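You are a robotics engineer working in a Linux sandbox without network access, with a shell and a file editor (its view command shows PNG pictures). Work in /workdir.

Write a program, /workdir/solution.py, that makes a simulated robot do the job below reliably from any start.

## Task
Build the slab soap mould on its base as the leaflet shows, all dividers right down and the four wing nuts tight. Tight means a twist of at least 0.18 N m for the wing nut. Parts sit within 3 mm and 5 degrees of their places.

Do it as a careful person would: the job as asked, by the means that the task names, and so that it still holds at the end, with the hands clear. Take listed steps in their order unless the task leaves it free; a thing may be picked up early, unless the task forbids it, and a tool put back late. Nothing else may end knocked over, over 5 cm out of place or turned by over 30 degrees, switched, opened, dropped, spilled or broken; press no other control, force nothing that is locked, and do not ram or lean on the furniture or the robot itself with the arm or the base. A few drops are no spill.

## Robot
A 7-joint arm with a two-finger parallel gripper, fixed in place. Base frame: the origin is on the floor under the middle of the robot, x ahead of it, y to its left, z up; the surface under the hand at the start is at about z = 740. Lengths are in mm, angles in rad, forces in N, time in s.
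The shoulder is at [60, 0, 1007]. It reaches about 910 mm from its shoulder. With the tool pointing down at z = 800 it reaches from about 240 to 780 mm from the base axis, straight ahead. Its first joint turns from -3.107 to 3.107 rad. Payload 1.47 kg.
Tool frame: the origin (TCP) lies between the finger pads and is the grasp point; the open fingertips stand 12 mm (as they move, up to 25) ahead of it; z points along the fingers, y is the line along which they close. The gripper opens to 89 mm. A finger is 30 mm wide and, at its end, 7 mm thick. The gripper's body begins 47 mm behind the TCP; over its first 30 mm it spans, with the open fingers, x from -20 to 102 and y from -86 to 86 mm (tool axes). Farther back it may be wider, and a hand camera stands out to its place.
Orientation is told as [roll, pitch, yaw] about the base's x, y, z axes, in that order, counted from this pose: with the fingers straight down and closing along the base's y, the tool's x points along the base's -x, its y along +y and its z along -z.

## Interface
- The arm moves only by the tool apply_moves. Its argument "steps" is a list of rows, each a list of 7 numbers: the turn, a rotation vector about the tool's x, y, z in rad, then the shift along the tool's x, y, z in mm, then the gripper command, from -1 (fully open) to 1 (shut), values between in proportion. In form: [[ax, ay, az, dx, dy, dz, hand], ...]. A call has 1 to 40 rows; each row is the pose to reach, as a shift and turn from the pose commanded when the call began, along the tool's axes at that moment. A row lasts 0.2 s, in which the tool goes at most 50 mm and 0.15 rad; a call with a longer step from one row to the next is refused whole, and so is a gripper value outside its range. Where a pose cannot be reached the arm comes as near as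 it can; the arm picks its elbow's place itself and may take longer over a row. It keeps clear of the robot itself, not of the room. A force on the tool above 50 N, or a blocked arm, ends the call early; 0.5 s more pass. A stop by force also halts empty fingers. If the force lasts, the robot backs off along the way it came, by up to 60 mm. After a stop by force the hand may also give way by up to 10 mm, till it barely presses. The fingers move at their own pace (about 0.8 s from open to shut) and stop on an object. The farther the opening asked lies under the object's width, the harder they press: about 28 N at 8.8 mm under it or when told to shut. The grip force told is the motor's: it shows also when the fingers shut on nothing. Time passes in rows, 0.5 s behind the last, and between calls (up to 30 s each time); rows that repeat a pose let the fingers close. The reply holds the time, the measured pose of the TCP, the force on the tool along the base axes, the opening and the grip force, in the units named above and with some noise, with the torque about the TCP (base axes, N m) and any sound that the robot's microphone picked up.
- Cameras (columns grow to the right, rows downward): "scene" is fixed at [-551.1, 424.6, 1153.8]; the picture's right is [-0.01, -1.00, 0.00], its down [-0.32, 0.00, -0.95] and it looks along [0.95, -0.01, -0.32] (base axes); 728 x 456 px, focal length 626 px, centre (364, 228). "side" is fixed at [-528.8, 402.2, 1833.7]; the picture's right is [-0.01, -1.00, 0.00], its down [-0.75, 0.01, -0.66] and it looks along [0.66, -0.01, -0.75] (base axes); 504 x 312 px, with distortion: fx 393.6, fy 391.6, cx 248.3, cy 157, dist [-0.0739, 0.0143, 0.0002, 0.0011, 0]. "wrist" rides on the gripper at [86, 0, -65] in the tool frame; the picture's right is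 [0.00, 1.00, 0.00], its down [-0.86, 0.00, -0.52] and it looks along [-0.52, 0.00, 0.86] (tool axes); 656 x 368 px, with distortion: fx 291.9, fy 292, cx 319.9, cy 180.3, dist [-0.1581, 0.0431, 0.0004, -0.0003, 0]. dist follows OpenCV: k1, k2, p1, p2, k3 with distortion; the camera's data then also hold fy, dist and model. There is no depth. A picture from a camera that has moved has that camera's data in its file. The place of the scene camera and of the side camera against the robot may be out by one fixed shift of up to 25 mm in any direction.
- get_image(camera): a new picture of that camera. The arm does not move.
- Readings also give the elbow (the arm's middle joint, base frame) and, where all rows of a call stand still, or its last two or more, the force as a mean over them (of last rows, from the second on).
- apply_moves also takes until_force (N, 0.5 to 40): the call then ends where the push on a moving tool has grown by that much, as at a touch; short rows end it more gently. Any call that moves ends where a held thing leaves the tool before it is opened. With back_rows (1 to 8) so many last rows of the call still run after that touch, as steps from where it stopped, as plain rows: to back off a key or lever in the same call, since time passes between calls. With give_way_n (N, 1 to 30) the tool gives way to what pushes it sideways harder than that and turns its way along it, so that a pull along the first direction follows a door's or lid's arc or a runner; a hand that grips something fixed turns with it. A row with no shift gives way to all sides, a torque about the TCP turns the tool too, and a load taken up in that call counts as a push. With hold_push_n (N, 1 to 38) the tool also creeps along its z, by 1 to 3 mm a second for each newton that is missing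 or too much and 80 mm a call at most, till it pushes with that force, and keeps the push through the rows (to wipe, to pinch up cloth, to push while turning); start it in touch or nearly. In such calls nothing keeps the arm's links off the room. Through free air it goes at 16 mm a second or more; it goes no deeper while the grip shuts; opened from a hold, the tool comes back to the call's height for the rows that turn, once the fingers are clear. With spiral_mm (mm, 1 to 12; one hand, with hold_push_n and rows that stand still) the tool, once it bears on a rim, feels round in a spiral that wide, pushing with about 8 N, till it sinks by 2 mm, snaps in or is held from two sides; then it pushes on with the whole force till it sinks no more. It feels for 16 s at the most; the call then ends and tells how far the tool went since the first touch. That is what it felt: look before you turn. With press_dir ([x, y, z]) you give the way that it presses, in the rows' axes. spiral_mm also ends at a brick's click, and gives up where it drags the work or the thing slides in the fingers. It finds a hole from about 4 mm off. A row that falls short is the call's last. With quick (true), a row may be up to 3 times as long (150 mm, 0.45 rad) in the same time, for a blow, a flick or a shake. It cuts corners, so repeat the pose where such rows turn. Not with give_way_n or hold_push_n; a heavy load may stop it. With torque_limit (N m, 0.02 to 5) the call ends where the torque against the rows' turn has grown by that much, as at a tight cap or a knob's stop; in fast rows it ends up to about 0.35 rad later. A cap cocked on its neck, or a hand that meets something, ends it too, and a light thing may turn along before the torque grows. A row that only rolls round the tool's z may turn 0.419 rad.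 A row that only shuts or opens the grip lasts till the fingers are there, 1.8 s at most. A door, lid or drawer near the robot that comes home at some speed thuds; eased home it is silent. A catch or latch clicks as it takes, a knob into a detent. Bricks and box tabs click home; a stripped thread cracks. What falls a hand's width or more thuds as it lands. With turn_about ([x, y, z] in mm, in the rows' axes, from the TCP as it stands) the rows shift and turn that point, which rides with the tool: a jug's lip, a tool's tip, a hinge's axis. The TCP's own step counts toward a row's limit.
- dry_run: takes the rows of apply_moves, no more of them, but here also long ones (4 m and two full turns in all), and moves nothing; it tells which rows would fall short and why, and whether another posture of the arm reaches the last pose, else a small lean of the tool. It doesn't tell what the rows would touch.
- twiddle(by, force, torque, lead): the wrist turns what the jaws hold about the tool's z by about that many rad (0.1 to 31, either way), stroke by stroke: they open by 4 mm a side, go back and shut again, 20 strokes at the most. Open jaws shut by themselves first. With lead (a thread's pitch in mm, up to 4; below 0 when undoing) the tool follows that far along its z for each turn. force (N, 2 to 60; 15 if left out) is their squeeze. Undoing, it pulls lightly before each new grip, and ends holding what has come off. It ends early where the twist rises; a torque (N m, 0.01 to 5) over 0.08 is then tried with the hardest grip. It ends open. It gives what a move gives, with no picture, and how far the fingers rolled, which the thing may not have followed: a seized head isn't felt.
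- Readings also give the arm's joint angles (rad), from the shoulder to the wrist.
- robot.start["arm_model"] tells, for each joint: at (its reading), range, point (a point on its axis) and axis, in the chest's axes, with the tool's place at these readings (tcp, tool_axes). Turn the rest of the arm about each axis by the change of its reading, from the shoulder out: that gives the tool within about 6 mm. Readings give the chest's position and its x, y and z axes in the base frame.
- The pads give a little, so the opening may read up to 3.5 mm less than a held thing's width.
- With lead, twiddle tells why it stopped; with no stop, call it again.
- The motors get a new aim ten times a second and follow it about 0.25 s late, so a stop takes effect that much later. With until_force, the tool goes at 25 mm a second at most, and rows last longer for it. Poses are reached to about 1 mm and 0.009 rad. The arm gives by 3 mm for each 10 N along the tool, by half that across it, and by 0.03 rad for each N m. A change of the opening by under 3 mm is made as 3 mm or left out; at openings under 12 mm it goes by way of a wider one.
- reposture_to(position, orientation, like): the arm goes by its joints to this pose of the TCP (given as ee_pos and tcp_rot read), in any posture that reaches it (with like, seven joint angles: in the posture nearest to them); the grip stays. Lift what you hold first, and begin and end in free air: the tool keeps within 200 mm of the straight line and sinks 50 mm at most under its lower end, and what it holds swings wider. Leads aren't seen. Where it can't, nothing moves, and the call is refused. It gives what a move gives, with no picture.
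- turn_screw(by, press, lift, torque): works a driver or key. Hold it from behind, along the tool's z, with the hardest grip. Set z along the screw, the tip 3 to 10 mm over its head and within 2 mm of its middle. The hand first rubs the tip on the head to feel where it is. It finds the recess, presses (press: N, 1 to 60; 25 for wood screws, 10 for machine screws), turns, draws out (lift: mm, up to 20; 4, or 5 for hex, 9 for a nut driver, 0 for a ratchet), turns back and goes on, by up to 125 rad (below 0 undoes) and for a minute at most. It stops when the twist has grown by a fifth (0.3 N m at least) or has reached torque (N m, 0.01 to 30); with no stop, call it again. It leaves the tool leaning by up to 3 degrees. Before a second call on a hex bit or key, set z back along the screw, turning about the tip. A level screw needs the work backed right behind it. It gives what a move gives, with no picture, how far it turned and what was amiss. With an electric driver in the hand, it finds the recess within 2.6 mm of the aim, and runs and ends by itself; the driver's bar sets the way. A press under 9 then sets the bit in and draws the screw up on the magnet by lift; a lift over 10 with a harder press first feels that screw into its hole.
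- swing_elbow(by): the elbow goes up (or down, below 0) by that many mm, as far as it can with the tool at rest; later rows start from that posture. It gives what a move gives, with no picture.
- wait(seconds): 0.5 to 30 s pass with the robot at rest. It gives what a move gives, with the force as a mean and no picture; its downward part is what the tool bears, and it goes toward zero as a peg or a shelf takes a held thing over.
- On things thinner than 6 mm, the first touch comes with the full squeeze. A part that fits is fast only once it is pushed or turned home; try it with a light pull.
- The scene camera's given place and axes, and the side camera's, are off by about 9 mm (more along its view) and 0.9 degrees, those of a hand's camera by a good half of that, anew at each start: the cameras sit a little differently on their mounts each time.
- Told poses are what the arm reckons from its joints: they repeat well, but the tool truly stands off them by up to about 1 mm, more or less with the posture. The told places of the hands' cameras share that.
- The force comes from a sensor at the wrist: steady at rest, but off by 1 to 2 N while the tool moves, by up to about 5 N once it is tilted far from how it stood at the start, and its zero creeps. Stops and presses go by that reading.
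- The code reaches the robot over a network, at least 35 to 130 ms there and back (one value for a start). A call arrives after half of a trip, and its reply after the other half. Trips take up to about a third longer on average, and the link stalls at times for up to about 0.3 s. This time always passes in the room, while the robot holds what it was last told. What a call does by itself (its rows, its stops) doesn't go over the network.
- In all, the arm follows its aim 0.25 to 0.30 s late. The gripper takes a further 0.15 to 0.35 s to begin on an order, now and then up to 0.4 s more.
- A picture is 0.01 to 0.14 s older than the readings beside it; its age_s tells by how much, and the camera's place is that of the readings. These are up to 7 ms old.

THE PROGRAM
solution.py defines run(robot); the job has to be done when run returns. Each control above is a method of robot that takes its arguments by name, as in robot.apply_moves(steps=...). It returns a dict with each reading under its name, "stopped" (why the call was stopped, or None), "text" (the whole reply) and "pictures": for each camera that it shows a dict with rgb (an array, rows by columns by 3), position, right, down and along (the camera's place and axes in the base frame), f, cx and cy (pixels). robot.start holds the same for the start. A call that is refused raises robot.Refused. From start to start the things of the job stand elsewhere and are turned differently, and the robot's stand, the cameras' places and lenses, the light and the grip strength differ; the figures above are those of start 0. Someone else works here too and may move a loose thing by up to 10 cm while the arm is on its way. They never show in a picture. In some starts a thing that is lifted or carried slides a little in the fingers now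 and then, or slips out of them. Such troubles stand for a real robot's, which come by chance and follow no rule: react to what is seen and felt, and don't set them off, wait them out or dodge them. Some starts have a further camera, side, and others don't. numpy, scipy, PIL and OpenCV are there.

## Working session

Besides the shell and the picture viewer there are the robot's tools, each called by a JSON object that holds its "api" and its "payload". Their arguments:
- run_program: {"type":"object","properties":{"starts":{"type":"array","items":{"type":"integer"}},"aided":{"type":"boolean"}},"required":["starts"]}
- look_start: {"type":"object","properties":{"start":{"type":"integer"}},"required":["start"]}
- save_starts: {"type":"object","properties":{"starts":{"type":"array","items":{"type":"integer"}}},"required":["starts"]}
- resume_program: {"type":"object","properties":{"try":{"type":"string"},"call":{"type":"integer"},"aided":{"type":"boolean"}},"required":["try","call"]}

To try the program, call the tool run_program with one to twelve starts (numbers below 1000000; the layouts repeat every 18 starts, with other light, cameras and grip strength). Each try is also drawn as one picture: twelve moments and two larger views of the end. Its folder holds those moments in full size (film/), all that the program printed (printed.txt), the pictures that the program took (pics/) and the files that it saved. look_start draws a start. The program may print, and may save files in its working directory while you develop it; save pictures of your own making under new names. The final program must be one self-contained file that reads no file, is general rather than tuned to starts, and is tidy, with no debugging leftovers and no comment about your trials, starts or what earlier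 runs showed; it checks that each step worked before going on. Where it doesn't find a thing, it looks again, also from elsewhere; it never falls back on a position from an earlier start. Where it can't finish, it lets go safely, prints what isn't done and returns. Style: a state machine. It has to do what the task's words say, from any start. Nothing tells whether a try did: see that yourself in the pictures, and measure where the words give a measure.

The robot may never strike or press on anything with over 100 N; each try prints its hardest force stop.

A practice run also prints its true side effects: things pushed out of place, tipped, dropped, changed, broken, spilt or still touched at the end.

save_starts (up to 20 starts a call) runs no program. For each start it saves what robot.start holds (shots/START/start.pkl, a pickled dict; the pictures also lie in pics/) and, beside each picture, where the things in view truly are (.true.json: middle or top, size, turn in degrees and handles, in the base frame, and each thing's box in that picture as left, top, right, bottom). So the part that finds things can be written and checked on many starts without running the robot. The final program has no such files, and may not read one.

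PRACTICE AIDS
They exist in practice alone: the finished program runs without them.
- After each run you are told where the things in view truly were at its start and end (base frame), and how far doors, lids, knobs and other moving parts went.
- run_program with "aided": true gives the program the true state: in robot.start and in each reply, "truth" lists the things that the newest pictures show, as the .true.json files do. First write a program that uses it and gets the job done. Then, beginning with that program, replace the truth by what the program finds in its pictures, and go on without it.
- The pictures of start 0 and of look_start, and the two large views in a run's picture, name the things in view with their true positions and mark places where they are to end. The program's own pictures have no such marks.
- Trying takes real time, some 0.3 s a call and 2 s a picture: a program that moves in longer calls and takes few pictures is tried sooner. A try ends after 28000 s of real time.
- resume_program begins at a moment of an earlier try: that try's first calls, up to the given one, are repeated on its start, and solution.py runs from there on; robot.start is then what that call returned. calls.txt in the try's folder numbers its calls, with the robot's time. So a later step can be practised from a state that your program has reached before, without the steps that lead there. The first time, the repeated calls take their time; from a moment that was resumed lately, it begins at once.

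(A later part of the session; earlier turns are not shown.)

```bash
cd /workdir && cat src/60_arm.py src/75_grasps.py
```

```text
# ---------------------------------------------------------------- moving the arm

def best_posture(tools, hand, obstacles, room):
    """Joint angles for a row of tool poses, all with one swing of the elbow, or None."""
    best, best_worth = None, -math.inf
    for swing in SWINGS:
        joints, reached = postures(tools, swing)
        if not reached.all() or abs(np.diff(joints, axis=0)).max(initial=0) > 2.5:
            continue
        gap = clearance(joints, hand, obstacles).min()
        worth = min(gap, 30) - 10 * abs(swing) - 60 * max(abs(joints[:, 6]).max() - 2.7, 0)
        if gap >= room and worth > best_worth:
            best, best_worth = joints, worth
        if best_worth > 29:
            break
    return best


def waypoints(start, goal):
    """Postures by way of which the arm may get from start to goal."""
    tools, seeds = [], []
    for joints in (start, goal):
        tool = links(joints)[0, 7]
        inward = unit(np.r_[SHOULDER[:2] - tool[:2, 3], 0])
        for rise, back in ((50, 0), (120, 0), (60, 40), (120, 80), (200, 120), (60, 160)):
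            tools.append(pose(*(inward * back + UP * rise)) @ tool)
            seeds.append(joints)
    near_ends, reached = solve_joints(np.array(tools), seeds)
    swung = [start + [first, -share * start[1], third, 0, 0, 0, 0]
             for first, share, third in ((0.4, 0, 0), (0, 0, 0.7), (0.3, 0.5, 0.5))]
    upright = [[first, 0, bearing - first, 1.6, 0, 1.54, roll]
               for bearing in np.linspace(-0.4, 1.7, 8) for roll in (start[6], goal[6])
               for first in (start[0], bearing)]
    nodes = np.concatenate([near_ends[reached], swung, upright])
    return nodes[((nodes > LOWEST + 0.1) & (nodes < HIGHEST - 0.1)).all(1)]


def plan_route(start, goal, hand, obstacles, room):
    """Joint waypoints from start to goal that keep away from the obstacles, or None."""
    ends = np.array([start, goal])
    end_gaps = clearance(ends, hand, obstacles)

    def length(a, b):
        return np.linalg.norm((a - b) * [500, 500, 200, 350, 150, 200, 110], axis=-1)

    def is_free(a, b):
        joints = np.linspace(a, b, int(length(a, b) / 15) + 2)
        needed = (end_gaps - 2 + 0.15 * length(joints[:, None], ends)).min(1)
        return (clearance(joints, hand, obstacles) >= np.minimum(needed, room)).all()

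    if is_free(start, goal):
        return [goal]
    nodes = waypoints(start, goal)
    nodes = np.concatenate([ends, nodes[clearance(nodes, hand, obstacles) > 12]])
    queue, done = [(0.0, 0.0, [0])], set()
    while queue:
        _, cost, path = heapq.heappop(queue)
        here = path[-1]
        if here in done or (here and not is_free(nodes[path[-2]], nodes[here])):
            continue
        if here == 1:
            return list(nodes[path[1:]])
        done.add(here)
        for k in set(range(len(nodes))) - done:
            so_far = cost + length(nodes[here], nodes[k]) + 100
            heapq.heappush(queue, (so_far + length(nodes[k], goal), so_far, path + [k]))
    return None


class Arm:
    """The robot's controls in terms of poses, with its newest readings."""

    def __init__(self, robot):
        self.robot = robot
        self.lens = Lens()
        self.read(robot.start)
        self.aim = self.tool
        self.opening = self.width

    def read(self, reply):
        roll, pitch, yaw = reply["tcp_rot"]
        self.tool = pose(*reply["ee_pos"], yaw, pitch, roll) @ FINGERS_DOWN
        self.joints = np.array(reply["joint angles"])
        self.force, self.torque = np.array(reply["ft_force"]), np.array(reply["torque"])
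        self.width, self.stopped = reply["grip_width"], reply["stopped"]

    def follow(self, poses, **options):
        """Takes the tool through the poses, a row each. Tells whether it got to the end."""
        shut = min(max(1 - 2 * self.opening / WIDEST, -1), 1)
        shifts = [inverse(self.aim) @ frame for frame in poses]
        rows = [[*map(float, spin_of(shift)), *map(float, shift[:3, 3]), shut] for shift in shifts]
        self.read(self.robot.apply_moves(steps=rows, **options))
        start, self.aim = self.aim, poses[-1]
        if self.stopped and "until_force" in options:
            way = unit(self.aim[:3, 3] - start[:3, 3])
            self.aim = pose(*(way * (way @ (self.tool[:3, 3] - self.aim[:3, 3])))) @ self.aim
        elif self.stopped or "hold_push_n" in options:
            self.aim = self.tool
        return self.is_on_aim(12, 0.04) and not self.stopped

    def is_on_aim(self, shift, turn):
        """Whether the tool stands so near its aim; if not, its pose counts as the aim."""
        miss = inverse(self.aim) @ self.tool
        if np.linalg.norm(miss[:3, 3]) > shift or np.linalg.norm(spin_of(miss)) > turn:
            self.aim = self.tool
            return False
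        return True

    def glide(self, goal, step=25.0, turn=0.12, **options):
        """Takes the tool to the goal along a straight line."""
        shift = inverse(self.aim) @ goal
        six = np.r_[shift[:3, 3], spin_of(shift)]
        count = int(max(np.linalg.norm(six[:3]) / step, np.linalg.norm(six[3:]) / turn)) + 1
        poses = [self.aim @ nudge(six * k / count) for k in range(1, count + 1)]
        return all(self.follow(poses[k:k + 40], **options) for k in range(0, count, 40))

    def rise(self, height, **options):
        return self.glide(lifted(self.aim, height), **options)

    def roll(self, angle, step, lead=0.0, **options):
        """Turns the tool about its own axis, clockwise for a positive angle, like a screw."""
        count = int(abs(angle) / step) + 1
        angles = np.arange(1, count + 1) * angle / count
        return self.follow([self.aim @ pose(z=lead * a / (2 * math.pi), yaw=a) for a in angles],
                           **options)

    def set_opening(self, opening):
        self.opening = opening
        self.follow([self.aim] * 2)

    def travel(self, goal, hand, obstacles):
        """Goes to the goal's joint angles round the obstacles."""
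        route = (plan_route(self.joints, goal, hand, obstacles, 30)
                 or plan_route(self.joints, goal, hand, obstacles, 12))
        if route is None:
            raise Setback("no clear way for the arm")
        for start, end in zip([self.joints] + route, route):
            count = int(abs(end - start)[:6].max() / 0.9) + 1
            for here, there in itertools.pairwise(np.linspace(start, end, count + 1)):
                try:
                    self.repose(there)
                except self.robot.Refused:
                    self.trace(here, there)

    def trace(self, start, end):
        """Takes the tool along the way that it has between two postures."""
        count = int(abs(end - start) @ [25, 25, 25, 20, 10, 10, 8]) + 1
        poses = list(links(np.linspace(start, end, count + 1)[1:])[:, 7])
        if not all(self.follow(poses[k:k + 20]) for k in range(0, count, 20)):
            raise Setback("the arm could not follow its way")

    def repose(self, joints):
        goal = links(joints)[0, 7]
        angles = Rotation.from_matrix((goal @ FINGERS_DOWN)[:3, :3]).as_euler("xyz")
        self.read(self.robot.reposture_to(position=goal[:3, 3].tolist(),
                                          orientation=angles.tolist(), like=joints.tolist()))
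        self.aim = self.tool if self.stopped else goal
        if self.stopped:
            raise Setback(f"the arm was stopped on its way ({self.stopped})")

    def rest(self, seconds=0.5):
        self.read(self.robot.wait(seconds=seconds))

    def picture(self):
        self.rest()
        self.is_on_aim(1.6, 0.012)
        picture = self.robot.get_image(camera="wrist")["pictures"]["wrist"]
        return View(picture, self.lens, self.tool, max(self.width, 0))


# ---------------------------------------------------------------- planning grips and places

PITCHES = (0.0, 0.17, -0.17, 0.35, -0.35, 0.52, -0.52)
# Where the fingertips may take a part: places along it, and their height over its underside.
HOLDS = {SIDE: [(x, 22) for x in (0, 30, -30, 60, -60)],
         END: [(x, z) for z in (24, 34) for x in (0, 25, -25, 50, -50, 68, -68)],
         LONG: [(0, 40), (44, 24), (-44, 24)],
         CROSS: [(0, 40)],
         BAR: [(x, 2.5) for x in (0, 25, -25, 50, -50)]}
PLAY = 11.0
LIFT = 65.0
HOVER = 22.0
NUT_SPAN = NUT.size[0]
# The last joint's angle at which the hand begins to turn a nut.
FIRST_ROLL = -1.7


class Grip:
    """The tool's pose in a part's frame, and the part's width between the pads."""

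    def __init__(self, tips, width):
        self.tool = tips @ FINGERS_DOWN @ pose(z=-tip_reach(width))
        self.width, self.hand = width, hand_boxes(width + PLAY)

    def pinched(self, tool):
        """The tool's pose nearest to the given one in which the pads lie flat on the part."""
        across = self.tool[:3, 1]
        flat = np.eye(3) - np.outer(across, across)
        ahead = unit(flat @ tool[:3, 2])
        origin = self.tool[:3, 3] + flat @ (tool[:3, 3] - self.tool[:3, 3])
        return np.vstack([np.c_[np.cross(across, ahead), across, ahead, origin], [0, 0, 0, 1]])


def leaning_grips(holds, pitches=PITCHES, shifts=(0,), frame=np.eye(4)):
    """Grips for holds (x, y, z, yaw, width), the upright ones first.

    A shift brings the hold nearer to the fingertips' lower corner.
    """
    rated = []
    for hold, pitch, shift, flip in itertools.product(holds, pitches, shifts, (0, math.pi)):
        x, y, z, yaw, width = hold
        if shift * pitch >= 0:
            lowest = 2.5 + (15 - abs(shift)) * abs(math.sin(pitch))
            tips = frame @ pose(x, y, max(z, lowest), yaw + flip, pitch) @ pose(-shift)
            rated.append((abs(x) / 3 + 2 * abs(z - holds[0][2]) + 60 * abs(pitch),
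                          Grip(tips, width)))
    return [grip for _, grip in sorted(rated, key=lambda pair: pair[0])]


GRIPS = {kind: leaning_grips([(x, 0, z, 0, kind.size[1]) for x, z in holds])
         for kind, holds in HOLDS.items()}
GRIPS[NUT] = leaning_grips([(0, 0, 11, 0, 4)], [0.0])
# Grips that only shift a nut. They may stand askew to it, as the pads turn it into line.
UPRIGHT_NUT_GRIPS, LYING_NUT_GRIPS = [], []
for skew, off in ((0.0, 8), (0.3, 5), (-0.3, 5)):
    UPRIGHT_NUT_GRIPS += leaning_grips([(0, 0, 4, skew, 16), (0, 0, 5, QUARTER + skew, NUT_SPAN)],
                                       PITCHES, (-off, off))
    LYING_NUT_GRIPS += leaning_grips([(0, -4.25, 3, QUARTER + skew, NUT_SPAN)],
                                     PITCHES, (-off, off), inverse(LYING))
    LYING_NUT_GRIPS += leaning_grips([(0, 0, 3, skew, 20)], PITCHES[:5], (0,), inverse(LYING))
# A lying nut is taken by its wing tips and let go so nearly upright that it falls on its foot.
RIGHTING = Grip(inverse(LYING) @ pose(0, -4.25, 8, QUARTER, -0.175) @ pose(-4, 0, -3), NUT_SPAN)
NEARLY_UPRIGHT = pose(z=3.5, roll=0.384)
HANDLES = leaning_grips([(0, 0, 32, 0, SIDE.size[1])], [0.0])
TAB_PRESSES = leaning_grips([(0, 0, CROSS.size[2], QUARTER, 0)], PITCHES[:3])


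class Transfer:
    """How a part gets to a goal: the grip, and the arm's postures over both ends."""

    def __init__(self, part, grip, over_part, goal, over_goal, seat=None, flip=None):
        self.part, self.grip, self.over_part = part, grip, over_part
        self.goal, self.over_goal, self.seat, self.flip = goal, over_goal, seat, flip
        self.origin, self.hold = part.frame, grip.tool


class Planner:
    """Finds grips and places that the arm can reach without touching anything."""

    def __init__(self, scene, part, sunk):
        self.scene, self.part = scene, part
        self.obstacles = scene.obstacles(part, sunk)

    def run_from(self, frame, grip, height):
        """The posture at the top of a clear upright run of the part from the pose, or None."""
        tool = frame @ grip.tool
        if reach_to(tool @ pose(z=-247)) > 715 or grip.hand.at(tool).gaps(self.obstacles).min() < 1:
            return None
        run = np.array([lifted(tool, rise) for rise in np.linspace(0, height, 4)])
        joints = best_posture(run, grip.hand, self.obstacles, 1.0)
        return None if joints is None else joints[-1]

    def takings(self, grips):
        """Those of the grips that can take the part where it is, each with its posture."""
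        for grip in grips:
            if grip not in self.part.spurned:
                over_part = self.run_from(self.part.frame, grip, LIFT)
                if over_part is not None:
                    yield grip, over_part

    def seatings(self, grip):
        """(goal, posture, seat, flip) for the free seats that the grip allows."""
        scene, kind = self.scene, self.part.kind
        for seat in scene.free_seats(kind):
            target = scene.target(kind, seat)
            if kind is NUT:
                first = bearing_of(target[:3, 3]) - FIRST_ROLL - heading(target @ grip.tool)
                turns = [first] if self.can_screw(target @ pose(yaw=first) @ grip.tool) else []
            else:
                turns = [0.0] if kind in (SIDE, END) else [0.0, math.pi]
            for flip in (pose(yaw=turn) for turn in turns):
                over_goal = self.run_from(target @ flip, grip, scene.entry(kind) + HOVER)
                if over_goal is not None:
                    yield target @ flip, over_goal, seat, flip

    def can_screw(self, tool):
        sweep = np.array([tool @ pose(yaw=roll) for roll in np.arange(-0.5, 4.1, 0.3)])
        hand = hand_boxes(NUT_SPAN + PLAY)
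        return reach_to(tool) < 685 and best_posture(sweep, hand, self.obstacles, 3.0) is not None

    def free_places(self, rest):
        """Poses on the free bench for the part, resting as given, the handiest first."""
        spots = [self.scene.bench @ pose(x, y)
                 for x in np.arange(-900, -90, 45.0) for y in np.arange(60, 400, 45.0)]
        spots.sort(key=lambda spot: abs(reach_to(spot) - 430) + apart(spot, self.part.frame) / 4)
        for spot, yaw in itertools.product(spots, np.arange(12) * math.pi / 6):
            goal = spot @ pose(yaw=yaw) @ rest
            if self.scene.is_free(self.part.kind.solid.at(goal), [self.part], 30):
                yield goal

    def direct(self):
        """The transfer of the part to a seat in one grip, or None."""
        if self.part.kind is NUT and not is_upright(self.part):
            return None
        for grip, over_part in self.takings(GRIPS[self.part.kind]):
            for seating in self.seatings(grip):
                return Transfer(self.part, grip, over_part, *seating)
        return None

    def seating_grip(self):
        """The best grip in which the part could be seated, or None."""
        return next((grip for grip in GRIPS[self.part.kind] if any(self.seatings(grip))), None)

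    def aside(self, grips, rest, next_grip, next_rest=None):
        """The transfer of the part to a free place where the next grip can take it, or None."""
        for grip, over_part in itertools.islice(self.takings(grips), 2):
            for goal in itertools.islice(self.free_places(rest), 400):
                over_goal = self.run_from(goal, grip, LIFT - HOVER)
                later = goal if next_rest is None else goal @ inverse(rest) @ next_rest
                if over_goal is not None and self.run_from(later, next_grip, LIFT) is not None:
                    return Transfer(self.part, grip, over_part, goal, over_goal)
        return None

    def indirect(self):
        """The transfer that brings the part nearer to a state in which it can be seated."""
        part = self.part
        wanted = self.seating_grip()
        if wanted is None or part.kind in (LONG, CROSS):
            return None
        if part.kind is not NUT:
            return self.aside(GRIPS[part.kind], np.eye(4), wanted)
        if is_upright(part):
            return self.aside(UPRIGHT_NUT_GRIPS, UPRIGHT, wanted)
        return (self.aside([RIGHTING], NEARLY_UPRIGHT, wanted, UPRIGHT)
                or self.aside(LYING_NUT_GRIPS, LYING, RIGHTING))


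def plan_transfer(scene, parts):
    """The best transfer for one of the parts, or None."""
    for way, sunk, part in itertools.product((Planner.direct, Planner.indirect), (0, 65), parts):
        transfer = way(Planner(scene, part, sunk))
        if transfer:
            return transfer
    return None


def plan_slide(scene, parts):
    """The transfer of the near side board that slides the mould to where a part can be seated."""
    sides = sorted(scene.guides(END), key=lambda side: reach_to(side.frame))
    if not sides:
        return None
    handle, home = sides[0], scene.base.frame
    planner = Planner(scene, handle, 0)

    def worth(slide):
        carry_along(scene.mould, slide @ home)
        planners = [Planner(scene, part, 0) for part in parts]
        if parts[0].kind is NUT:
            count = len(list(planners[0].seatings(GRIPS[NUT][0])))
        else:
            count = any(planner.direct() for planner in planners)
        carry_along(scene.mould, home)
        return count

    best, most = None, worth(np.eye(4))
    enough = len(scene.free_seats(NUT)) if parts[0].kind is NUT else 1
    for sign in (-1, 1):
        slides = (pose(*(sign * step * handle.frame[:3, 1])) for step in range(10, 160, 10))
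        free = list(itertools.takewhile(
            lambda slide: scene.is_free(solids(scene.mould).at(slide), scene.mould, 8), slides))
        for slide, further in zip(free, free[1:] + free[-1:]):
            if most < enough and (count := worth(slide)) > most:
                best, most = further, count
    taking = next(planner.takings(HANDLES), None)
    if best is None or taking is None:
        return None
    return Transfer(handle, *taking, best @ handle.frame, None)
```

```bash
cd /workdir && cat devtools.py x_a.py x_d.py dv.py q19.py; cat sm.py pl.py fl.sh; ls runs
```

```text
# ================= dev only
import pickle, time, os, json, sys
np.set_printoptions(precision=2, suppress=True, linewidth=190)
KINDS={'mould base':BASE,'side board':SIDE,'end board':END,'long divider':LONG,'cross divider':CROSS,'clamp bar':BAR,'wing nut':NUT}
def parts_of(T):
    return [Part(KINDS[t['name']],pose(*t['centre'][:2],t['foot_top_z'][0],np.radians(t['yaw']+90*(t['name']=='clamp bar')))) for t in T if t['name'] in KINDS]
class Spy:
    def __init__(s,robot,verbose=True):
        s.r=robot; s.start=robot.start; s.Refused=robot.Refused; s.n=0; s.verbose=verbose; s.last=robot.start; s.t0=time.time()
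    def __getattr__(s,name):
        f=getattr(s.r,name)
        def call(**k):
            s.n+=1; t=time.time()
            try: r=f(**k)
            except s.Refused as e:
                print(f'#{s.n} {name} REFUSED {e}',np.round(k.get('position',0)),np.round(k.get('like',0),2),'from',s.last['joint angles']); raise
            if 'truth' in r: s.truth=r['truth']
            if name!='get_image': s.last=r
            if s.verbose and name not in('get_image','wait','dry_run'):
                o={a:b for a,b in k.items() if a not in('steps','position','orientation','like')}
                x=[l for l in r['text'].split('\n') if not any(l.startswith(a) for a in ('time_s','ee_pos','tcp_rot','ft_force','torque','grip_','joint angles','elbow','chest','mean force'))]
                print(f"#{s.n} {name[:6]} n={len(k.get('steps',[]))} {o or ''} t={r['time_s']:.0f} ({time.time()-t:.1f}) p={r['ee_pos']} r={r['tcp_rot']} F={r['ft_force']} M={r['torque']} w={r['grip_width']} {r['grip_force']} q={np.round(r['joint angles'],2)}",' '.join(x)[:300])
            return r
        return call
def fmt(f): return f'({f[0,3]:.2f},{f[1,3]:.2f},{f[2,3]:.2f} | {1000*spin_of(f).round(4)})'

def rel(a,b):
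    d=inverse(a)@b; return f'[{d[0,3]:.2f} {d[1,3]:.2f} {d[2,3]:.2f} | '+' '.join(f'{1000*v:.0f}' for v in spin_of(d))+']'
_fit=fit; LOUD=[False]
def fit(parts,views,others,spread):
    f=parts[0].frame; r=_fit(parts,views,others,spread)
    if LOUD[0]: print(f'   fit {parts[0].kind.name}x{len(parts)} {r:.2f} {rel(f,parts[0].frame)}')
    return r
_ov=Patch.overlap
def ov(s,n):
    r=_ov(s,n)
    if LOUD[0]: print(f'   nut {"U" if is_upright(n) else "L"} {place(n.frame,[0,0,10])[:2]} {np.degrees(heading(n.frame)):.0f} {r:.2f}')
    return r
Patch.overlap=ov
class Pk(pickle.Pickler):
    def persistent_id(s,o):
        if isinstance(o,Kind): return o.name
        if isinstance(o,Spy): return 'robot'
class Up(pickle.Unpickler):
    def persistent_load(s,i): return s.robot if i=='robot' else {k.name:k for k in KINDS.values()}[i]
    def find_class(s,m,n): return globals()[n] if n in globals() and not m.startswith('numpy') else super().find_class(m,n)
def save_job(job,state):
    d={'job':job,'state':state.__name__,'n':job.robot.n}
    import sys,types
    m=sys.modules.setdefault(Job.__module__,types.ModuleType(Job.__module__))
    for k,v in globals().items():
        if isinstance(v,type) and v.__module__==Job.__module__: setattr(m,k,v)
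    Pk(open(f'job{job.robot.n:04d}_{state.__name__}.pkl','wb')).dump(d)
def load_job(robot,f):
    u=Up(open(f,'rb')); u.robot=robot; d=u.load(); robot.n=d['n']; return d['job'],getattr(d['job'],d['state'])
def nuts(robot): 
    T=robot.r.get_image(camera='scene').get('truth',[]) ; robot.n+=1
    return [(t['centre'],t['yaw'],t['tilt']) for t in T if t['name']=='wing nut']
def keep(v,name): pickle.dump(v.__dict__|{'lens':None,'hand':None},open(name+'.pkl','wb')); cv2.imwrite(name+'.png',v.rgb[...,::-1])

def drive(job,state,until=None,save=('choose','align','recover','carry')):
    robot=job.robot
    while state:
        T=job.transfer
        print('==',robot.n,state.__name__,T.part.kind.name if T else '',f"t={robot.last['time_s']:.0f} real={time.time()-robot.t0:.0f}",flush=True)
        if state.__name__=='recover': print('TRUTH',[(t['name'],t['centre'],t['yaw'],t['tilt']) for t in robot.r.get_image(camera='scene').get('truth',[])]); robot.n+=1
        if state.__name__ in save: save_job(job,state)
        if until and until(job,state): break
        LOUD[0]=state.__name__ not in('orient','survey'); robot.verbose=robot.loud=='all' or state.__name__ in robot.loud
        state=job.step(state)
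    return state
Spy.loud=()

import contextlib,traceback
@contextlib.contextmanager
def logged():
    with open('log.txt','w',buffering=1) as f, contextlib.redirect_stdout(f):
        try: yield
        except Exception: traceback.print_exc(file=f)
def run(robot):
    with logged():
        robot=Spy(robot,False); robot.loud='all'; job=Job(robot)
        drive(job,job.orient,lambda j,s:j.setbacks>=3)
def run(robot):
    with logged():
        robot=Spy(robot,False); robot.loud=()
        f=[f for f in sorted(__import__('glob').glob('/workdir/runs/026_start13/*_align.pkl'))]
        t=robot.start['time_s']
        calls={int(l.split()[0]):float(l.split()[1]) for l in open('/workdir/runs/026_start13/calls.txt') if l[0].isdigit()}
        job,state=load_job(robot,min(f,key=lambda x:abs(calls[int(x[-14:-10])]-t)))
        job.refit_held=lambda v:None
        job.align(); arm=job.arm; k=job.held.kind; print(k.name)
        T=job.transfer; tgt=job.scene.target(k,T.seat)@T.flip; depth=7 if k is not CROSS else 12
        def trial(dx,dy,yaw=0,depth=depth,force=2):
            s=tgt@pose(dx,dy,0,yaw)@T.hold
            arm.glide(lifted(s,53),step=5); arm.rest(); f0,m0=arm.force,arm.torque
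            ok=arm.glide(lifted(s,50-depth),step=1.5,until_force=force); arm.rest()
            R=tgt[:3,:3].T
            print(f'{dx} {dy} {yaw}: ok={ok} z={arm.tool[2,3]-s[2,3]:.1f} off={(R@(arm.tool[:3,3]-s[:3,3]))[:2]} F={R@(arm.force-f0)} M={R@(arm.torque-m0)}')
            arm.rise(s[2,3]+54-arm.aim[2,3],step=3)
        for dx,dy in [(0,0),(0,.7),(0,-.7),(0,1.2),(0,-1.2),(0,2),(0,-2),(1,0),(-1,0),(1.6,0),(-1.6,0),(2.4,0),(-2.4,0),(0,0)]: trial(dx,dy)
        keep(arm.picture(),'a')
        s=tgt@pose(3.5)@T.hold
        arm.glide(lifted(s,53),step=5); arm.rest(); f0,m0=arm.force,arm.torque; R=tgt[:3,:3].T
        for z in (51,50,49,48,47,46,44,42):
            arm.glide(lifted(s,z),step=1); arm.rest(); print(z,f'{arm.tool[2,3]-s[2,3]:.1f}',R@(arm.force-f0),R@(arm.torque-m0))
        arm.rise(30,step=5); keep(arm.picture(),'b')
import sys,json,glob,os,re
exec(open('/workdir/lib.py').read()); exec(open('/workdir/devtools.py').read())
class R: n=0
def pic_of(run,call):
    """first wrist picture taken after the call"""
    calls=[int(l.split()[0]) for l in open(f'/workdir/runs/{run}/calls.txt') if 'get_image' in l]
    pics=sorted(f for f in glob.glob(f'/workdir/runs/{run}/pics/*.png') if not os.path.basename(f).startswith('000'))
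    assert len(calls)==len(pics),(len(calls),len(pics))
    return next(p for c,p in zip(calls,pics) if c>call and 'wrist' in p)
def view_file(f,lens,opening=WIDEST):
    j=json.load(open(f[:-4]+'.json')); j['rgb']=cv2.imread(f)[...,::-1].copy(); v=View(j,lens); return View(j,lens,v.told@inverse(CAMERA_IN_TOOL),opening)
def at(run,call,state='*'):
    job,_=load_job(R(),sorted(glob.glob(f'/workdir/runs/{run}/job{call:04d}_{state}.pkl'))[0])
    v=view_file(pic_of(run,call),job.arm.lens,max(job.arm.width,0))
    t=job.arm.tool; rel_=inverse(t)@v.told
    if job.held: job.held.frame=job.arm.tool@inverse(job.transfer.hold)
    v.tool=t; v.hand=finger_boxes(max(job.arm.width,0)).at(t).grown(2.5)
    return job,v
def overlay(v,parts,k=2,box=None,gain=1):
    im=cv2.resize(np.ascontiguousarray(v.rgb[...,::-1]),None,fx=k,fy=k,interpolation=cv2.INTER_CUBIC); im=np.uint8(np.clip(im*float(gain),0,255))
    for p in parts:
        P=place(p.frame,p.kind.points); ok=~Boxes.joined([solids(parts,p),v.hand]).hide(v.eye,P)
        for x,y in v.project(P)[ok]: cv2.circle(im,(int(((x+.5)*k-.5)*16),int(((y+.5)*k-.5)*16)),14,(0,0,255),-1,cv2.LINE_AA,4)
    if box: im=im[box[1]*k:box[3]*k,box[0]*k:box[2]*k]
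    return im
def show(ims,cols=2):
    ims=list(ims)
    while len(ims)%cols: ims.append(ims[0]*0)
    cv2.imwrite('/workdir/v/m.jpg',np.vstack([np.hstack(ims[i:i+cols]) for i in range(0,len(ims),cols)]),[cv2.IMWRITE_JPEG_QUALITY,92])
exec(open('dv.py').read())
def r3(a,b): d=inverse(a)@b; return f'[{d[0,3]:5.2f} {d[1,3]:5.2f} {d[2,3]:5.2f} {1000*spin_of(d)[1]:3.0f} {1000*spin_of(d)[2]:2.0f}]'
for run in sys.argv[1:]:
  G=sorted(glob.glob(f'runs/{run}/*_grasp.pkl')); A=[int(a[-14:-10]) for a in sorted(glob.glob(f'runs/{run}/*_align.pkl'))]; C=[int(a[-14:-10]) for a in sorted(glob.glob(f'runs/{run}/*_choose.pkl'))]
  for g in G:
    c=int(g[-14:-10]); job,vA=at(run,c,'grasp'); T=job.transfer; k=T.part.kind; f0=T.part.frame
    jc,_=at(run,max(x for x in C if x<c),'choose'); vP=view_file(pic_of(run,max(x for x in C if x<c)),job.arm.lens,k.size[1]+11)
    p=min(jc.scene.loose,key=lambda q:apart(q.frame,f0)); fs=p.frame; sP=_fit([p],[vP],solids(jc.scene.parts,p),on_table(2,.015))
    out=f'{k.name[:5]} surv {r3(f0,fs)[:6]} appr {sP:.2f}{r3(f0,p.frame)[:6]}'
    hold=T.grip.pinched(inverse(f0)@job.arm.tool)
    jb,vB=at(run,min(x for x in A if x>c),'align')
    for name,v,t in (('A',vA,job.arm.tool),('B',vB,jb.arm.tool)):
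        for sp in ([2,.3,.3,.003,.002,.003],[2,.3,1.5,.003,.025,.003]):
            q=Part(k,t@inverse(hold)); s=_fit([q],[v],Boxes([],[]),np.array(sp)); out+=f' {name}{s:.2f}{r3(t@inverse(hold),q.frame)}'
    print(out)
"""summary of runs: python3 sm.py 024"""
import sys,re,glob
for f in sorted(glob.glob(f'/workdir/runs/{sys.argv[1]}*/log.txt')):
    L=open(f).read().split('\n'); S=[l for l in L if l.startswith('==')]
    ex=[]
    for l in L:
        if l.startswith('== '): cur=' '.join(l.split()[1:5])
        if l.startswith(('Setback','Not done','The mould is','Traceback')) or 'Error' in l or 'REFUSED' in l: ex.append(f'[{cur}] '+l[:110])
        elif 'spiral_mm' in l: ex.append(f'[{cur}] spiral')
        elif re.search('heard|sound|thud|crack|left the tool|above 50|blocked|falls? short',l): ex.append(f'[{cur}] '+re.sub(r".*\]","",l)[:110])
    n=lambda k:sum(l.split()[2]==k for l in S)
    print(f.split('/')[-2],S[-1][3:] if S else '',{k:n(k) for k in('survey','slide','set_down','align','tighten')}); [print('    ',e) for e in ex[:14]]
"""python3 pl.py RUN_startS [from to] [-v]"""
import sys,re,glob
f=f'/workdir/runs/{sys.argv[1]}/log.txt' if '_' in sys.argv[1] else sorted(glob.glob(f'/workdir/runs/{sys.argv[1]}*/log.txt'))[0]
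a,b=(int(sys.argv[2]),int(sys.argv[3])) if len(sys.argv)>3 else (0,9999); n=0
for l in open(f):
    m=re.match(r'(?:#|== )(\d+)',l)
    if m: n=int(m.group(1))
    if not a<=n<=b: continue
    if '-v' not in sys.argv and (l.startswith('TRUTH') or re.match(r'#\d+ repost n',l) and 'stopped' not in l): continue
    l=re.sub(r" joints allow a turn about the tool's z of: \[.*?\]",'',l.rstrip()); l=re.sub(r' q=\[.*?\]',r'',l); l=l.replace('apply_ ','').replace(', ',',').replace('the commanded pose is now the measured one','')
    l=re.sub(r"the force on the tool changed by as much as was asked; the commanded pose now lies on the row's line,as far along as the tool got",'F',l); l=re.sub(r' t=\d+ \(.*?\)| real=\d+','',l); l=re.sub(r"'press_dir': \[.*?\]",'',l)
    if '-r' not in sys.argv: l=re.sub(r' r=\[.*?\]','',l)
    if l: print(l[:400 if '-v' not in sys.argv else 1500])
python3 pl.py $1 ${2:-0} ${3:-9999} | grep -E "fit|^(before|after|Setback)|== .*(align|release|survey|approach)|spiral" | sed -E 's/   fit //; s/-?0\.00/0/g; s/ (board|divider)?x1//; s/ t=[0-9]+//; s/.*spiral_mm.*/SPIRAL/' | cut -c1-110 | awk '/^== .* approach/{print ""} {printf "%s; ", $0}' | sed -E 's/== [0-9]+ (align|release) [a-z ]*/\U\1/g' | cut -c1-600
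002_start1
003_start0
004_start0
005_start0
006_start0
007_start0
008_start0
009_start1
009_start4
010_start0
010_start12
010_start13
010_start15
010_start16
010_start2
010_start3
010_start4
010_start5
010_start7
010_start8
011_start10
011_start11
011_start14
011_start17
011_start4
011_start6
011_start9
012_start0
013_start0
014_start0
015_start0
016_start0
017_start0
018_start0
019_start0
020_start0
021_start0
022_start0
023_start0
024_start1
024_start13
024_start4
025_start1
025_start4
025_start9
026_start13
026_start9
027_start13
028_start13
```

```bash
cd /workdir && cat src/50_finding.py src/55_nuts.py; sed -n 1,200p src/20_kinematics.py
```

```text
# ---------------------------------------------------------------- finding things

BENCH_DEPTH = 700.0
BENCH_SPAN = 1100.0
RELIEF_CELL = 3.0
WALL_GAP = 18.0


def balance_on_brightest(views):
    """Sets a first white balance: the brighter pixels are mostly wall, paper and base."""
    light = np.concatenate([view.light[::3, ::3].reshape(-1, 3) for view in views])
    total = light.sum(1)
    views[0].lens.gain /= np.median(light[total > np.percentile(total, 70)], 0)


def bench_colour(view):
    """Mask of the pixels that have the blue of the bench."""
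    red, green, blue = np.moveaxis(cv2.GaussianBlur(view.light, (0, 0), 0.8) + 0.004, -1, 0)
    return (blue > 1.75 * red) & (blue > 1.3 * green) & (blue > 0.03)


def level_grid(frame, x0, x1, y0, y1, cell, height=0.0):
    """Points of a level grid in the frame; its columns run along x and its rows along y."""
    x, y = np.meshgrid(np.arange(x0, x1, cell), np.arange(y0, y1, cell))
    return place(frame, np.dstack([x, y, np.full_like(x, height)]))


def find_bench(views):
    """Pose of the bench: origin at its near right corner, x to the right, y to the back."""
    grid = level_grid(pose(z=TABLE), -400, 1150, -700, 1150, 3.0)
    seen = np.array([view.at(bench_colour(view), grid) for view in views])
    blue = (np.nan_to_num(seen) > 0.5).any(0)
    blue = ndimage.binary_opening(blue, iterations=2)
    labels, _ = ndimage.label(ndimage.binary_dilation(blue, iterations=8))
    sizes = np.bincount(labels[blue], minlength=2)
    if sizes.max() < 3000:
        raise Setback("the bench is not to be seen")
    points = grid[blue & (labels == sizes.argmax())][:, :2]
    best = (0, None)
    for yaw in np.radians(np.arange(-180, 45, 0.5)):
        depth = points @ [-math.sin(yaw), math.cos(yaw)]
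        before = np.cumsum(np.bincount(np.int32(np.maximum(depth, 0) / 2), minlength=350))
        sharpness = before[56:350] - 1.3 * before[50:344]
        if sharpness.max() > best[0]:
            right = np.sort(points @ [math.cos(yaw), math.sin(yaw)])[-10]
            front = 2 * (51 + sharpness.argmax())
            best = (sharpness.max(), pose(z=TABLE, yaw=yaw) @ pose(right, front))
    return best[1]


def aimed_at(point, distance, yaw, pitch):
    """Tool pose whose camera looks at the point; the camera stands out towards yaw.

    The pitch swings the fingertips towards the camera's side: at 0.54 it looks straight down.
    """
    tool = pose(yaw=yaw + math.pi, pitch=pitch) @ FINGERS_DOWN
    camera = tool @ CAMERA_IN_TOOL
    return pose(*(point - distance * camera[:3, 2] - camera[:3, 3])) @ tool


def blend(views, values, grid):
    """The mean of the views' values at a level grid; steep and near views count most."""
    total, weights = 0.0, 1e-12
    for view, value in zip(views, values):
        way = view.eye - grid
        weight = np.isfinite(value) * (300 * way[..., 2] / (way ** 2).sum(-1)) ** 6
        total, weights = total + np.nan_to_num(value) * weight, weights + weight
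    return np.float32(np.where(weights > 1e-6, total / weights, np.nan))


def top_view(views, tint, grid):
    """What the views show at a level grid, under a tint; NaN where none shows it."""
    return blend(views, (view.at(view.tinted(tint), grid) for view in views), grid)


def oblongs(image, length, width, band, count):
    """The likeliest places of a bright oblong in an image: (column, row, angle), best first."""
    side = int(np.hypot(*image.shape))
    middle = np.array(image.shape[::-1]) / 2
    image = np.nan_to_num(image, nan=np.nanmedian(image))
    found = []
    for angle in np.arange(-math.pi / 2, math.pi / 2, min(0.04, 3.5 / length)):
        turn = spin([0, 0, angle])[:2, :2]
        back = np.c_[turn, middle - turn @ [side / 2, side / 2]]
        turned = cv2.warpAffine(image, back, (side, side), borderMode=cv2.BORDER_REPLICATE,
                                flags=cv2.INTER_LINEAR | cv2.WARP_INVERSE_MAP)
        along = cv2.blur(turned, (int(length / 3) | 1, 1))
        across = cv2.blur(turned, (1, int(width * 0.8) | 1))
        along = np.tanh(4 * (np.roll(along, -band, 0) - np.roll(along, band, 0)))
        across = np.tanh(4 * (np.roll(across, -band - 1, 1) - np.roll(across, band + 1, 1)))
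        steps = [-sign * np.roll(along, (-sign * round(width / 2), round(k * length / 3)), (0, 1))
                 for sign in (-1, 1) for k in (-1, 0, 1)]
        steps += [-sign * np.roll(across, -sign * round(length / 2), 1) for sign in (-1, 1)]
        score = np.minimum.reduce(steps) + sum(steps) / 8
        for _ in range(count):
            _, best, _, (x, y) = cv2.minMaxLoc(score)
            found.append((best, *(back @ [x, y, 1]), angle))
            cv2.circle(score, (x, y), int(width / 2 + 8), -9.0, -1)
    picked = []
    for _, x, y, angle in sorted(found, reverse=True):
        if len(picked) < count and all(math.hypot(x - a, y - b) > width / 2 + 8
                                       for a, b, _ in picked):
            picked.append((x, y, angle))
    return picked


def face_grooves(part, views):
    """Turns a board's pose round if the pictures show its grooves on the other side."""
    grooves = CROSS_GROOVES + (-END_GROOVE, END_GROOVE) if part.kind is SIDE else LONG_GROOVES
    inset = part.kind.size[1] / 2 - 2
    spots = place(part.frame, [[(x, y, 50) for x in grooves] for y in (inset, -inset)])
    grooved, plain = top_view(views, WOOD, spots)
    if np.nansum(grooved - plain) > 0:
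        part.frame = part.frame @ pose(yaw=math.pi)


def candidates(kind, count, views, area):
    """Rough places of parts of a kind in an area, given as (pose, x0, x1, y0, y1)."""
    frame, x0, x1, y0, y1 = area
    length, width, height = kind.size
    foot, height = (RACK_FLOOR, 46.0) if kind in (LONG, CROSS) else (0.0, height)
    cell = min(max(width / 6, 1.0), 4.0 if kind is BASE else 2.0)
    image = top_view(views, kind.tint, level_grid(frame, x0, x1, y0, y1, cell, foot + height))
    if not np.isfinite(image).any():
        return []
    return [Part(kind, frame @ pose(x0 + column * cell, y0 + row * cell, foot, angle))
            for column, row, angle in oblongs(image, length / cell, width / cell, 2, count)]


def find_base(views, area):
    """Finds the base, and learns from it how the wrist camera sits and what is white."""
    lens, nothing = views[0].lens, Boxes([], [])
    for base in candidates(BASE, 3, views, area):
        fit([base], views, nothing, on_table(6, 0.015))
        calibrate([base], views, (8, 5, 3, 2, 1.2))
        if fit([base], views, nothing, on_table(1, 0.005)) > 0.7:
            plate = level_grid(base.frame, -110, 110, -70, 70, 10, PLATE)
            lens.gain /= [np.nanmedian(top_view(views, tint, plate)) for tint in np.eye(3)]
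            return base
        lens.mount = np.eye(4)
    raise Setback("the base is not to be seen")


def find_parts(kind, count, views, area, known):
    """Looks for up to so many parts of a kind besides the known ones."""
    rated = []
    for part in candidates(kind, count + 4, views, area):
        if kind in (SIDE, END):
            face_grooves(part, views)
        rated.append((fit([part], views, solids(known), on_table(2, 0.015)), part))
    parts = []
    for share, part in sorted(rated, key=lambda pair: -pair[0]):
        is_free = part.solid.gaps(solids([*known, *parts])).min() > -1.5
        if share > 0.6 and len(parts) < count and is_free:
            parts.append(part)
    return parts


def relief(views, bench):
    """A grid over the bench, and the heights under which no view sees through to its blue."""
    grid = level_grid(bench, -BENCH_SPAN, -10, 12, BENCH_DEPTH - 20, RELIEF_CELL)
    clear = [ndimage.binary_erosion(bench_colour(view)) & ~view.cover(view.hand) for view in views]
    heights = np.zeros(grid.shape[:2])
    solid = np.argwhere(heights == 0)
    for height in range(2, 280, 8):
        for view, mask in zip(views, clear):
            pixels = view.project(grid[tuple(solid.T)] + UP * height)
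            free = view.shows(pixels)
            free[free] = mask[tuple(np.int32(np.round(pixels[free])).T[::-1])]
            solid = solid[~free]
        heights[tuple(solid.T)] = height + 8
    return grid, heights


def leaflet_at(points, bench):
    """The leaning leaflet's boxes, if the footprint has its long straight front edge."""
    x, y = place(inverse(bench), points)[:, :2].T
    columns = np.int32(np.round((x - x.min()) / RELIEF_CELL))
    front = ndimage.minimum(y, columns, np.arange(columns.max() + 1))
    if not 380 < len(front) * RELIEF_CELL < 520:
        return None
    along = x.min() + RELIEF_CELL * np.arange(len(front))
    slope = np.median(front[50:-15] - front[15:-50]) / (35 * RELIEF_CELL)
    line = np.median(front - slope * along) + slope * along
    on_line = np.flatnonzero(abs(front - line) < 6)
    if len(on_line) < 0.6 * len(front):
        return None
    first, last = on_line[[0, -1]]
    foot = bench @ pose(along[first], line[first], yaw=math.atan(slope), roll=math.radians(62))
    width = max(math.hypot(along[last] - along[first], line[last] - line[first]), 420)
    return Boxes.spanning((0, width, 0, 305, -120, 0)).at(foot)


def columns_over(points, heights, bench):
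    """Upright boxes, side by side, round a thing of unknown shape."""
    local = place(inverse(bench), points)[:, :2]
    tiles = np.floor((local - local.max(0)) / 27 - 1e-6)
    spans = []
    for tile in np.unique(tiles, axis=0):
        inside = (tiles == tile).all(1)
        (x0, y0), (x1, y1) = local[inside].min(0), local[inside].max(0)
        if np.linalg.norm(points[inside][0, :2] - SHOULDER[:2]) < 950:
            spans.append((x0, x1, y0, y1, 0, np.percentile(heights[inside], 90)))
    return Boxes.spanning(*spans).at(bench)


def footprint(boxes, grid, margin):
    """Mask of the grid's points that lie under the boxes or within the margin of them."""
    mask = np.zeros(grid.shape[:2], bool)
    for frame, half in zip(boxes.frames, boxes.halves):
        mask |= (abs(place(inverse(frame), grid)[..., :2]) < half[:2] + margin).all(-1)
    return mask


def other_things(views, bench, known):
    """Boxes round the leaflet, and round whatever else stands besides the known boxes."""
    grid, heights = relief(views, bench)
    unknown = (heights > 0) & ~footprint(known, grid, 16)
    labels, count = ndimage.label(ndimage.binary_opening(unknown, iterations=2))
    leaflets, clutter = [], []
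    for label in range(1, count + 1):
        points, tops = grid[labels == label], heights[labels == label]
        is_small = np.ptp(points, axis=0).max() < 60 and np.median(tops) < 30
        is_thin = ndimage.distance_transform_edt(labels == label).max() * RELIEF_CELL <= 12
        is_wall = place(inverse(bench), points)[:, 0].min() > -60
        if is_small or is_thin or is_wall:
            continue
        leaflet = np.median(tops) > 50 and leaflet_at(points, bench)
        if leaflet:
            leaflets.append(leaflet)
        else:
            clutter.append(columns_over(points, tops, bench))
    return Boxes.joined(leaflets), Boxes.joined(clutter)


# ---------------------------------------------------------------- finding the nuts

WING = [(7, 9), (11.5, 18.7), (15.7, 19.8), (19.5, 16.5), (19.5, 12), (11.5, 3.5), (7.5, 1.5)]
NUT_PIECES = [np.array([(side * x, y, z) for x, z in WING for y in (-2, 2)]) for side in (-1, 1)]
NUT_PIECES.append(np.array([(x, y, z) for x, y in hole(0, 15.4) for z in (0, 10)]))
# How a nut rests on the bench: on its foot, or on its side.
UPRIGHT = np.eye(4)
LYING = pose(0, 10, 8, roll=math.pi / 2)


def greyness(view):
    """For each pixel, from 0 for the bench's blue to 1 for bare metal."""
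    red, green, blue = np.moveaxis(cv2.GaussianBlur(view.light, (0, 0), 0.6) + 0.003, -1, 0)
    bench = np.median((red / blue)[bench_colour(view)])
    grey = np.clip(1.7 * (red / blue - bench) / (1 - bench) - 0.2, 0, 1)
    return np.where((red > 1.6 * blue) | (green > 1.35 * np.maximum(red, blue)), np.nan, grey)


class Patch:
    """The bench round a point as one view shows it, to be compared with the outline of a nut."""

    CELL, HALF = 0.4, 48.0

    def __init__(self, view, point, bench):
        self.frame = bench @ pose(*place(inverse(bench), point)[:2])
        self.eye = place(inverse(self.frame), view.eye)
        grid = level_grid(self.frame, -self.HALF, self.HALF, -self.HALF, self.HALF, self.CELL)
        self.grey = view.at(greyness(view), grid)
        x, y, _ = np.moveaxis(place(inverse(bench), grid), -1, 0)
        self.known = np.isfinite(self.grey) & (x < -3) & (y > 2)
        self.evidence = np.float32(np.where(self.known, self.grey - 0.4, 0))

    def outline(self, frame):
        """How much of each cell a nut hides, at a pose in the patch's frame."""
        mask = np.zeros(self.grey.shape, np.uint8)
        for piece in NUT_PIECES:
            way = place(frame, piece) - self.eye
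            shadow = (self.eye[:2] - way[:, :2] * self.eye[2] / way[:, 2:] + self.HALF) / self.CELL
            cv2.fillConvexPoly(mask, cv2.convexHull(np.int32(16 * shadow)), 255, cv2.LINE_AA, 4)
        return np.float32(mask) / 255

    def misfit(self, guess, rest):
        return -(self.outline(pose(*guess[:2], 0, guess[2]) @ rest) * self.evidence).sum()

    def best_for(self, rest):
        """(misfit, pose) of the nut that fits best among those that rest in the given way."""
        starts, shift = [], int(18 / self.CELL)
        for yaw in np.arange(0, math.pi if rest is UPRIGHT else 2 * math.pi, 0.21):
            template = self.outline(pose(yaw=yaw) @ rest)[shift:-shift, shift:-shift]
            scores = cv2.matchTemplate(self.evidence, template, cv2.TM_CCORR)
            _, best, _, spot = cv2.minMaxLoc(scores)
            starts.append((best, *((np.array(spot) - shift) * self.CELL), yaw))
        start = np.array(max(starts)[1:])
        options = {"initial_simplex": np.vstack([start, start + np.diag([1, 1, 0.08])]),
                   "xatol": 0.01, "fatol": 1}
        result = optimize.minimize(self.misfit, start, (rest,), "Nelder-Mead", options=options)
        return result.fun, self.frame @ pose(*result.x[:2], 0, result.x[2]) @ rest

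    def overlap(self, nut):
        """How well the nut explains what is seen round it, from 0 to 1."""
        model = self.outline(inverse(self.frame) @ nut.frame)
        gaps = cv2.distanceTransform(np.uint8(model < 0.5), cv2.DIST_L2, 3) * self.CELL
        model, grey = (image[self.known & (gaps < 5)] for image in (model, self.grey))
        return float(np.minimum(model, grey).sum() / (np.maximum(model, grey).sum() + 200))


def fit_nut(view, point, bench):
    """The nut that best explains the picture round a point, and how well it does."""
    patch = Patch(view, point, bench)
    nut = Part(NUT, min(map(patch.best_for, (UPRIGHT, LYING)), key=lambda pair: pair[0])[1])
    return nut, patch.overlap(nut)


def find_nuts(count, views, bench, known):
    """Looks for up to so many nuts on the bench, outside the known boxes."""
    cell = 2.0
    grid = level_grid(bench, -BENCH_SPAN, -4, 4, BENCH_DEPTH - 140, cell, 8.0)
    seen = (view.at(greyness(view), grid, view.cover(known.grown(2))) for view in views)
    grey = np.nan_to_num(blend(views, seen, grid)) > 0.45
    labels, blobs = ndimage.label(ndimage.binary_dilation(grey, iterations=2))
    rated = []
    for label in range(1, blobs + 1):
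        points = grid[grey & (labels == label)]
        if 90 < len(points) * cell ** 2 < 900 and np.ptp(points, axis=0).max() < 65:
            middle = points.mean(0)
            showing = [view for view in views if view.shows(view.project(middle), 15)
                       and unit(view.eye - middle)[2] > 0.8
                       and not Boxes.joined([known, view.hand]).hide(view.eye, middle[None])[0]]
            showing.sort(key=lambda view: unit(middle - view.eye)[2])
            fits = [fit_nut(view, middle, bench) for view in showing[:2]]
            rated += sorted(fits, key=lambda pair: -pair[1])[:1]
    nuts = []
    for nut, overlap in sorted(rated, key=lambda pair: -pair[1]):
        if overlap > 0.58 and all(apart(nut.frame, other.frame) > 20 for other in nuts):
            nuts.append(nut)
    return nuts[:count]


def is_upright(nut):
    return nut.frame[2, 2] > 0.9


# ---------------------------------------------------------------- the arm's build

FINGERS_DOWN = pose(pitch=math.pi)
CAMERA_IN_TOOL = np.array([[0, -0.8562, -0.5166, 86.3], [1, 0, 0, 0],
                           [0, -0.5166, 0.8562, -65.4], [0, 0, 0, 1.0]])
WIDEST = 88.8
JOINT_STEPS = np.array([[60, 0, 1007], [0, 0, 0], [0, 0, 293], [52.5, 0, 0],
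                        [-77.5, 0, 342.5], [0, 0, 0], [-76, 0, 97]], float)
TOOL_ON_FLANGE = pose(z=149.8, yaw=math.pi)
SHOULDER = JOINT_STEPS[0]
LOWEST = np.array([-3.054, -2.024, -3.054, -0.052, -3.054, -1.658, -3.054])
HIGHEST = np.array([3.054, 2.059, 3.054, 3.159, 3.054, 3.106, 3.054])
SWINGS = (0.0, -0.35, 0.35, -0.8, 0.8)
# Balls that cover the links: link, middle in that link's frame, radius.
LINK_BALLS = [(2, (0, 0, -140), 70), (2, (10, 0, -60), 70), (3, (0, 0, 0), 92),
              (3, (-60, 0, 70), 70), (4, (0, 0, -200), 55), (4, (0, 0, -140), 55),
              (4, (0, 0, -75), 64), (5, (0, 0, 0), 72), (6, (0, 0, -95), 56),
              (6, (0, 0, -45), 50), (6, (0, 0, 5), 46)]


def links(joints):
    """Poses of the seven links and of the tool for each row of joint angles."""
    joints = np.atleast_2d(joints)
    out = np.empty((len(joints), 8, 4, 4))
    frame = np.eye(4)
    for k in range(7):
        step = np.tile(np.eye(4), (len(joints), 1, 1))
        a, b = (2, 0) if k % 2 else (0, 1)
        step[:, a, a] = step[:, b, b] = np.cos(joints[:, k])
        step[:, b, a] = np.sin(joints[:, k])
        step[:, a, b] = -step[:, b, a]
        step[:, :3, 3] = JOINT_STEPS[k]
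        out[:, k] = frame = frame @ step
    out[:, 7] = frame @ TOOL_ON_FLANGE
    return out


def solve_joints(tools, joints, rounds=25):
    """Joint angles for the tool poses, keeping the third joint; and which rows got there."""
    joints = np.array(joints, float)
    for _ in range(rounds):
        chain = links(joints)
        miss = np.c_[(tools[:, :3, 3] - chain[:, 7, :3, 3]) / 300,
                     spin_of(tools[:, :3, :3] @ chain[:, 7, :3, :3].transpose(0, 2, 1))]
        axes = np.stack([chain[:, k, :3, 1 if k % 2 else 2] for k in range(7)], 1)
        arms = (chain[:, 7:, :3, 3] - chain[:, :7, :3, 3]) / 300
        slopes = np.concatenate([np.cross(axes, arms), axes], 2)
        slopes[:, 2] = 0
        normal = slopes @ slopes.transpose(0, 2, 1) + 1e-4 * np.eye(7)
        change = np.linalg.solve(normal, slopes @ miss[..., None])[..., 0]
        joints += change / np.maximum(1, abs(change).max(1, keepdims=True) / 0.4)
        joints[:, 3] = np.maximum(joints[:, 3], 0.5)
    joints[:, 4::2] = wrap(joints[:, 4::2])
    inside = (joints > LOWEST + 0.12) & (joints < HIGHEST - 0.12)
    return joints, inside.all(1) & (np.linalg.norm(miss, axis=1) < 1e-3) & (joints[:, 3] > 0.6)


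def postures(tools, swing):
    """Elbow-up joint angles for the tool poses with the third joint at swing."""
    tools = np.reshape(tools, (-1, 4, 4))
    wrist = tools[:, :3, 3] - 247 * tools[:, :3, 2] - SHOULDER
    bearing = np.arctan2(wrist[:, 1], wrist[:, 0])
    seed = np.tile([0, 0.3, 0, 1.6, 0, 1.2, 0.0], (len(tools), 1))
    seed[:, 2] = swing
    seed[:, 0] = bearing - 0.7 * seed[:, 2]
    seed[:, 6] = bearing - np.arctan2(tools[:, 1, 1], tools[:, 0, 1]) - math.pi / 2
    return solve_joints(tools, seed)


def tip_reach(opening):
    """How far the fingertips stand ahead of the TCP."""
    return math.sqrt(55 ** 2 - (35.5 - (WIDEST - opening) / 2) ** 2) - 30.0


def finger_boxes(opening):
    tip, half = tip_reach(opening), opening / 2
    spans = []
    for side in (-1, 1):
        spans += [(-15, 15, side * half, side * (half + 6.5), tip - 11, tip),
                  (-15, 15, side * half, side * (half + 12.5), tip - 45, tip - 11),
                  (-15, 15, side * half, side * (half + 28), tip - 65, tip - 45)]
    return Boxes.spanning(*spans)


def hand_boxes(opening):
    wide = 50 + 36 * opening / WIDEST
    body = Boxes.spanning((-20, 20, -wide, wide, -90, -40), (-36, 36, -50, 50, -140, -50),
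                          (-54, -36, -25, 25, -120, -78), (68, 110, -22, 22, -102, -58),
                          (30, 80, -12, 12, -135, -85))
    return Boxes.joined([finger_boxes(opening), body])


def clearance(joints, hand, obstacles):
    """Least gap between the arm, with the given boxes on its tool, and the obstacles."""
    chain = links(joints)
    count = len(chain)
    balls = np.stack([chain[:, link] @ pose(*middle) for link, middle, _ in LINK_BALLS], 1)
    radii = np.tile([ball[2] for ball in LINK_BALLS], count)
    arm = Boxes(balls, np.zeros((len(radii), 3)), radii)
    return np.minimum(arm.gaps(obstacles).reshape(count, -1).min(1),
                      hand.at(chain[:, 7]).gaps(obstacles).reshape(count, -1).min(1))
```

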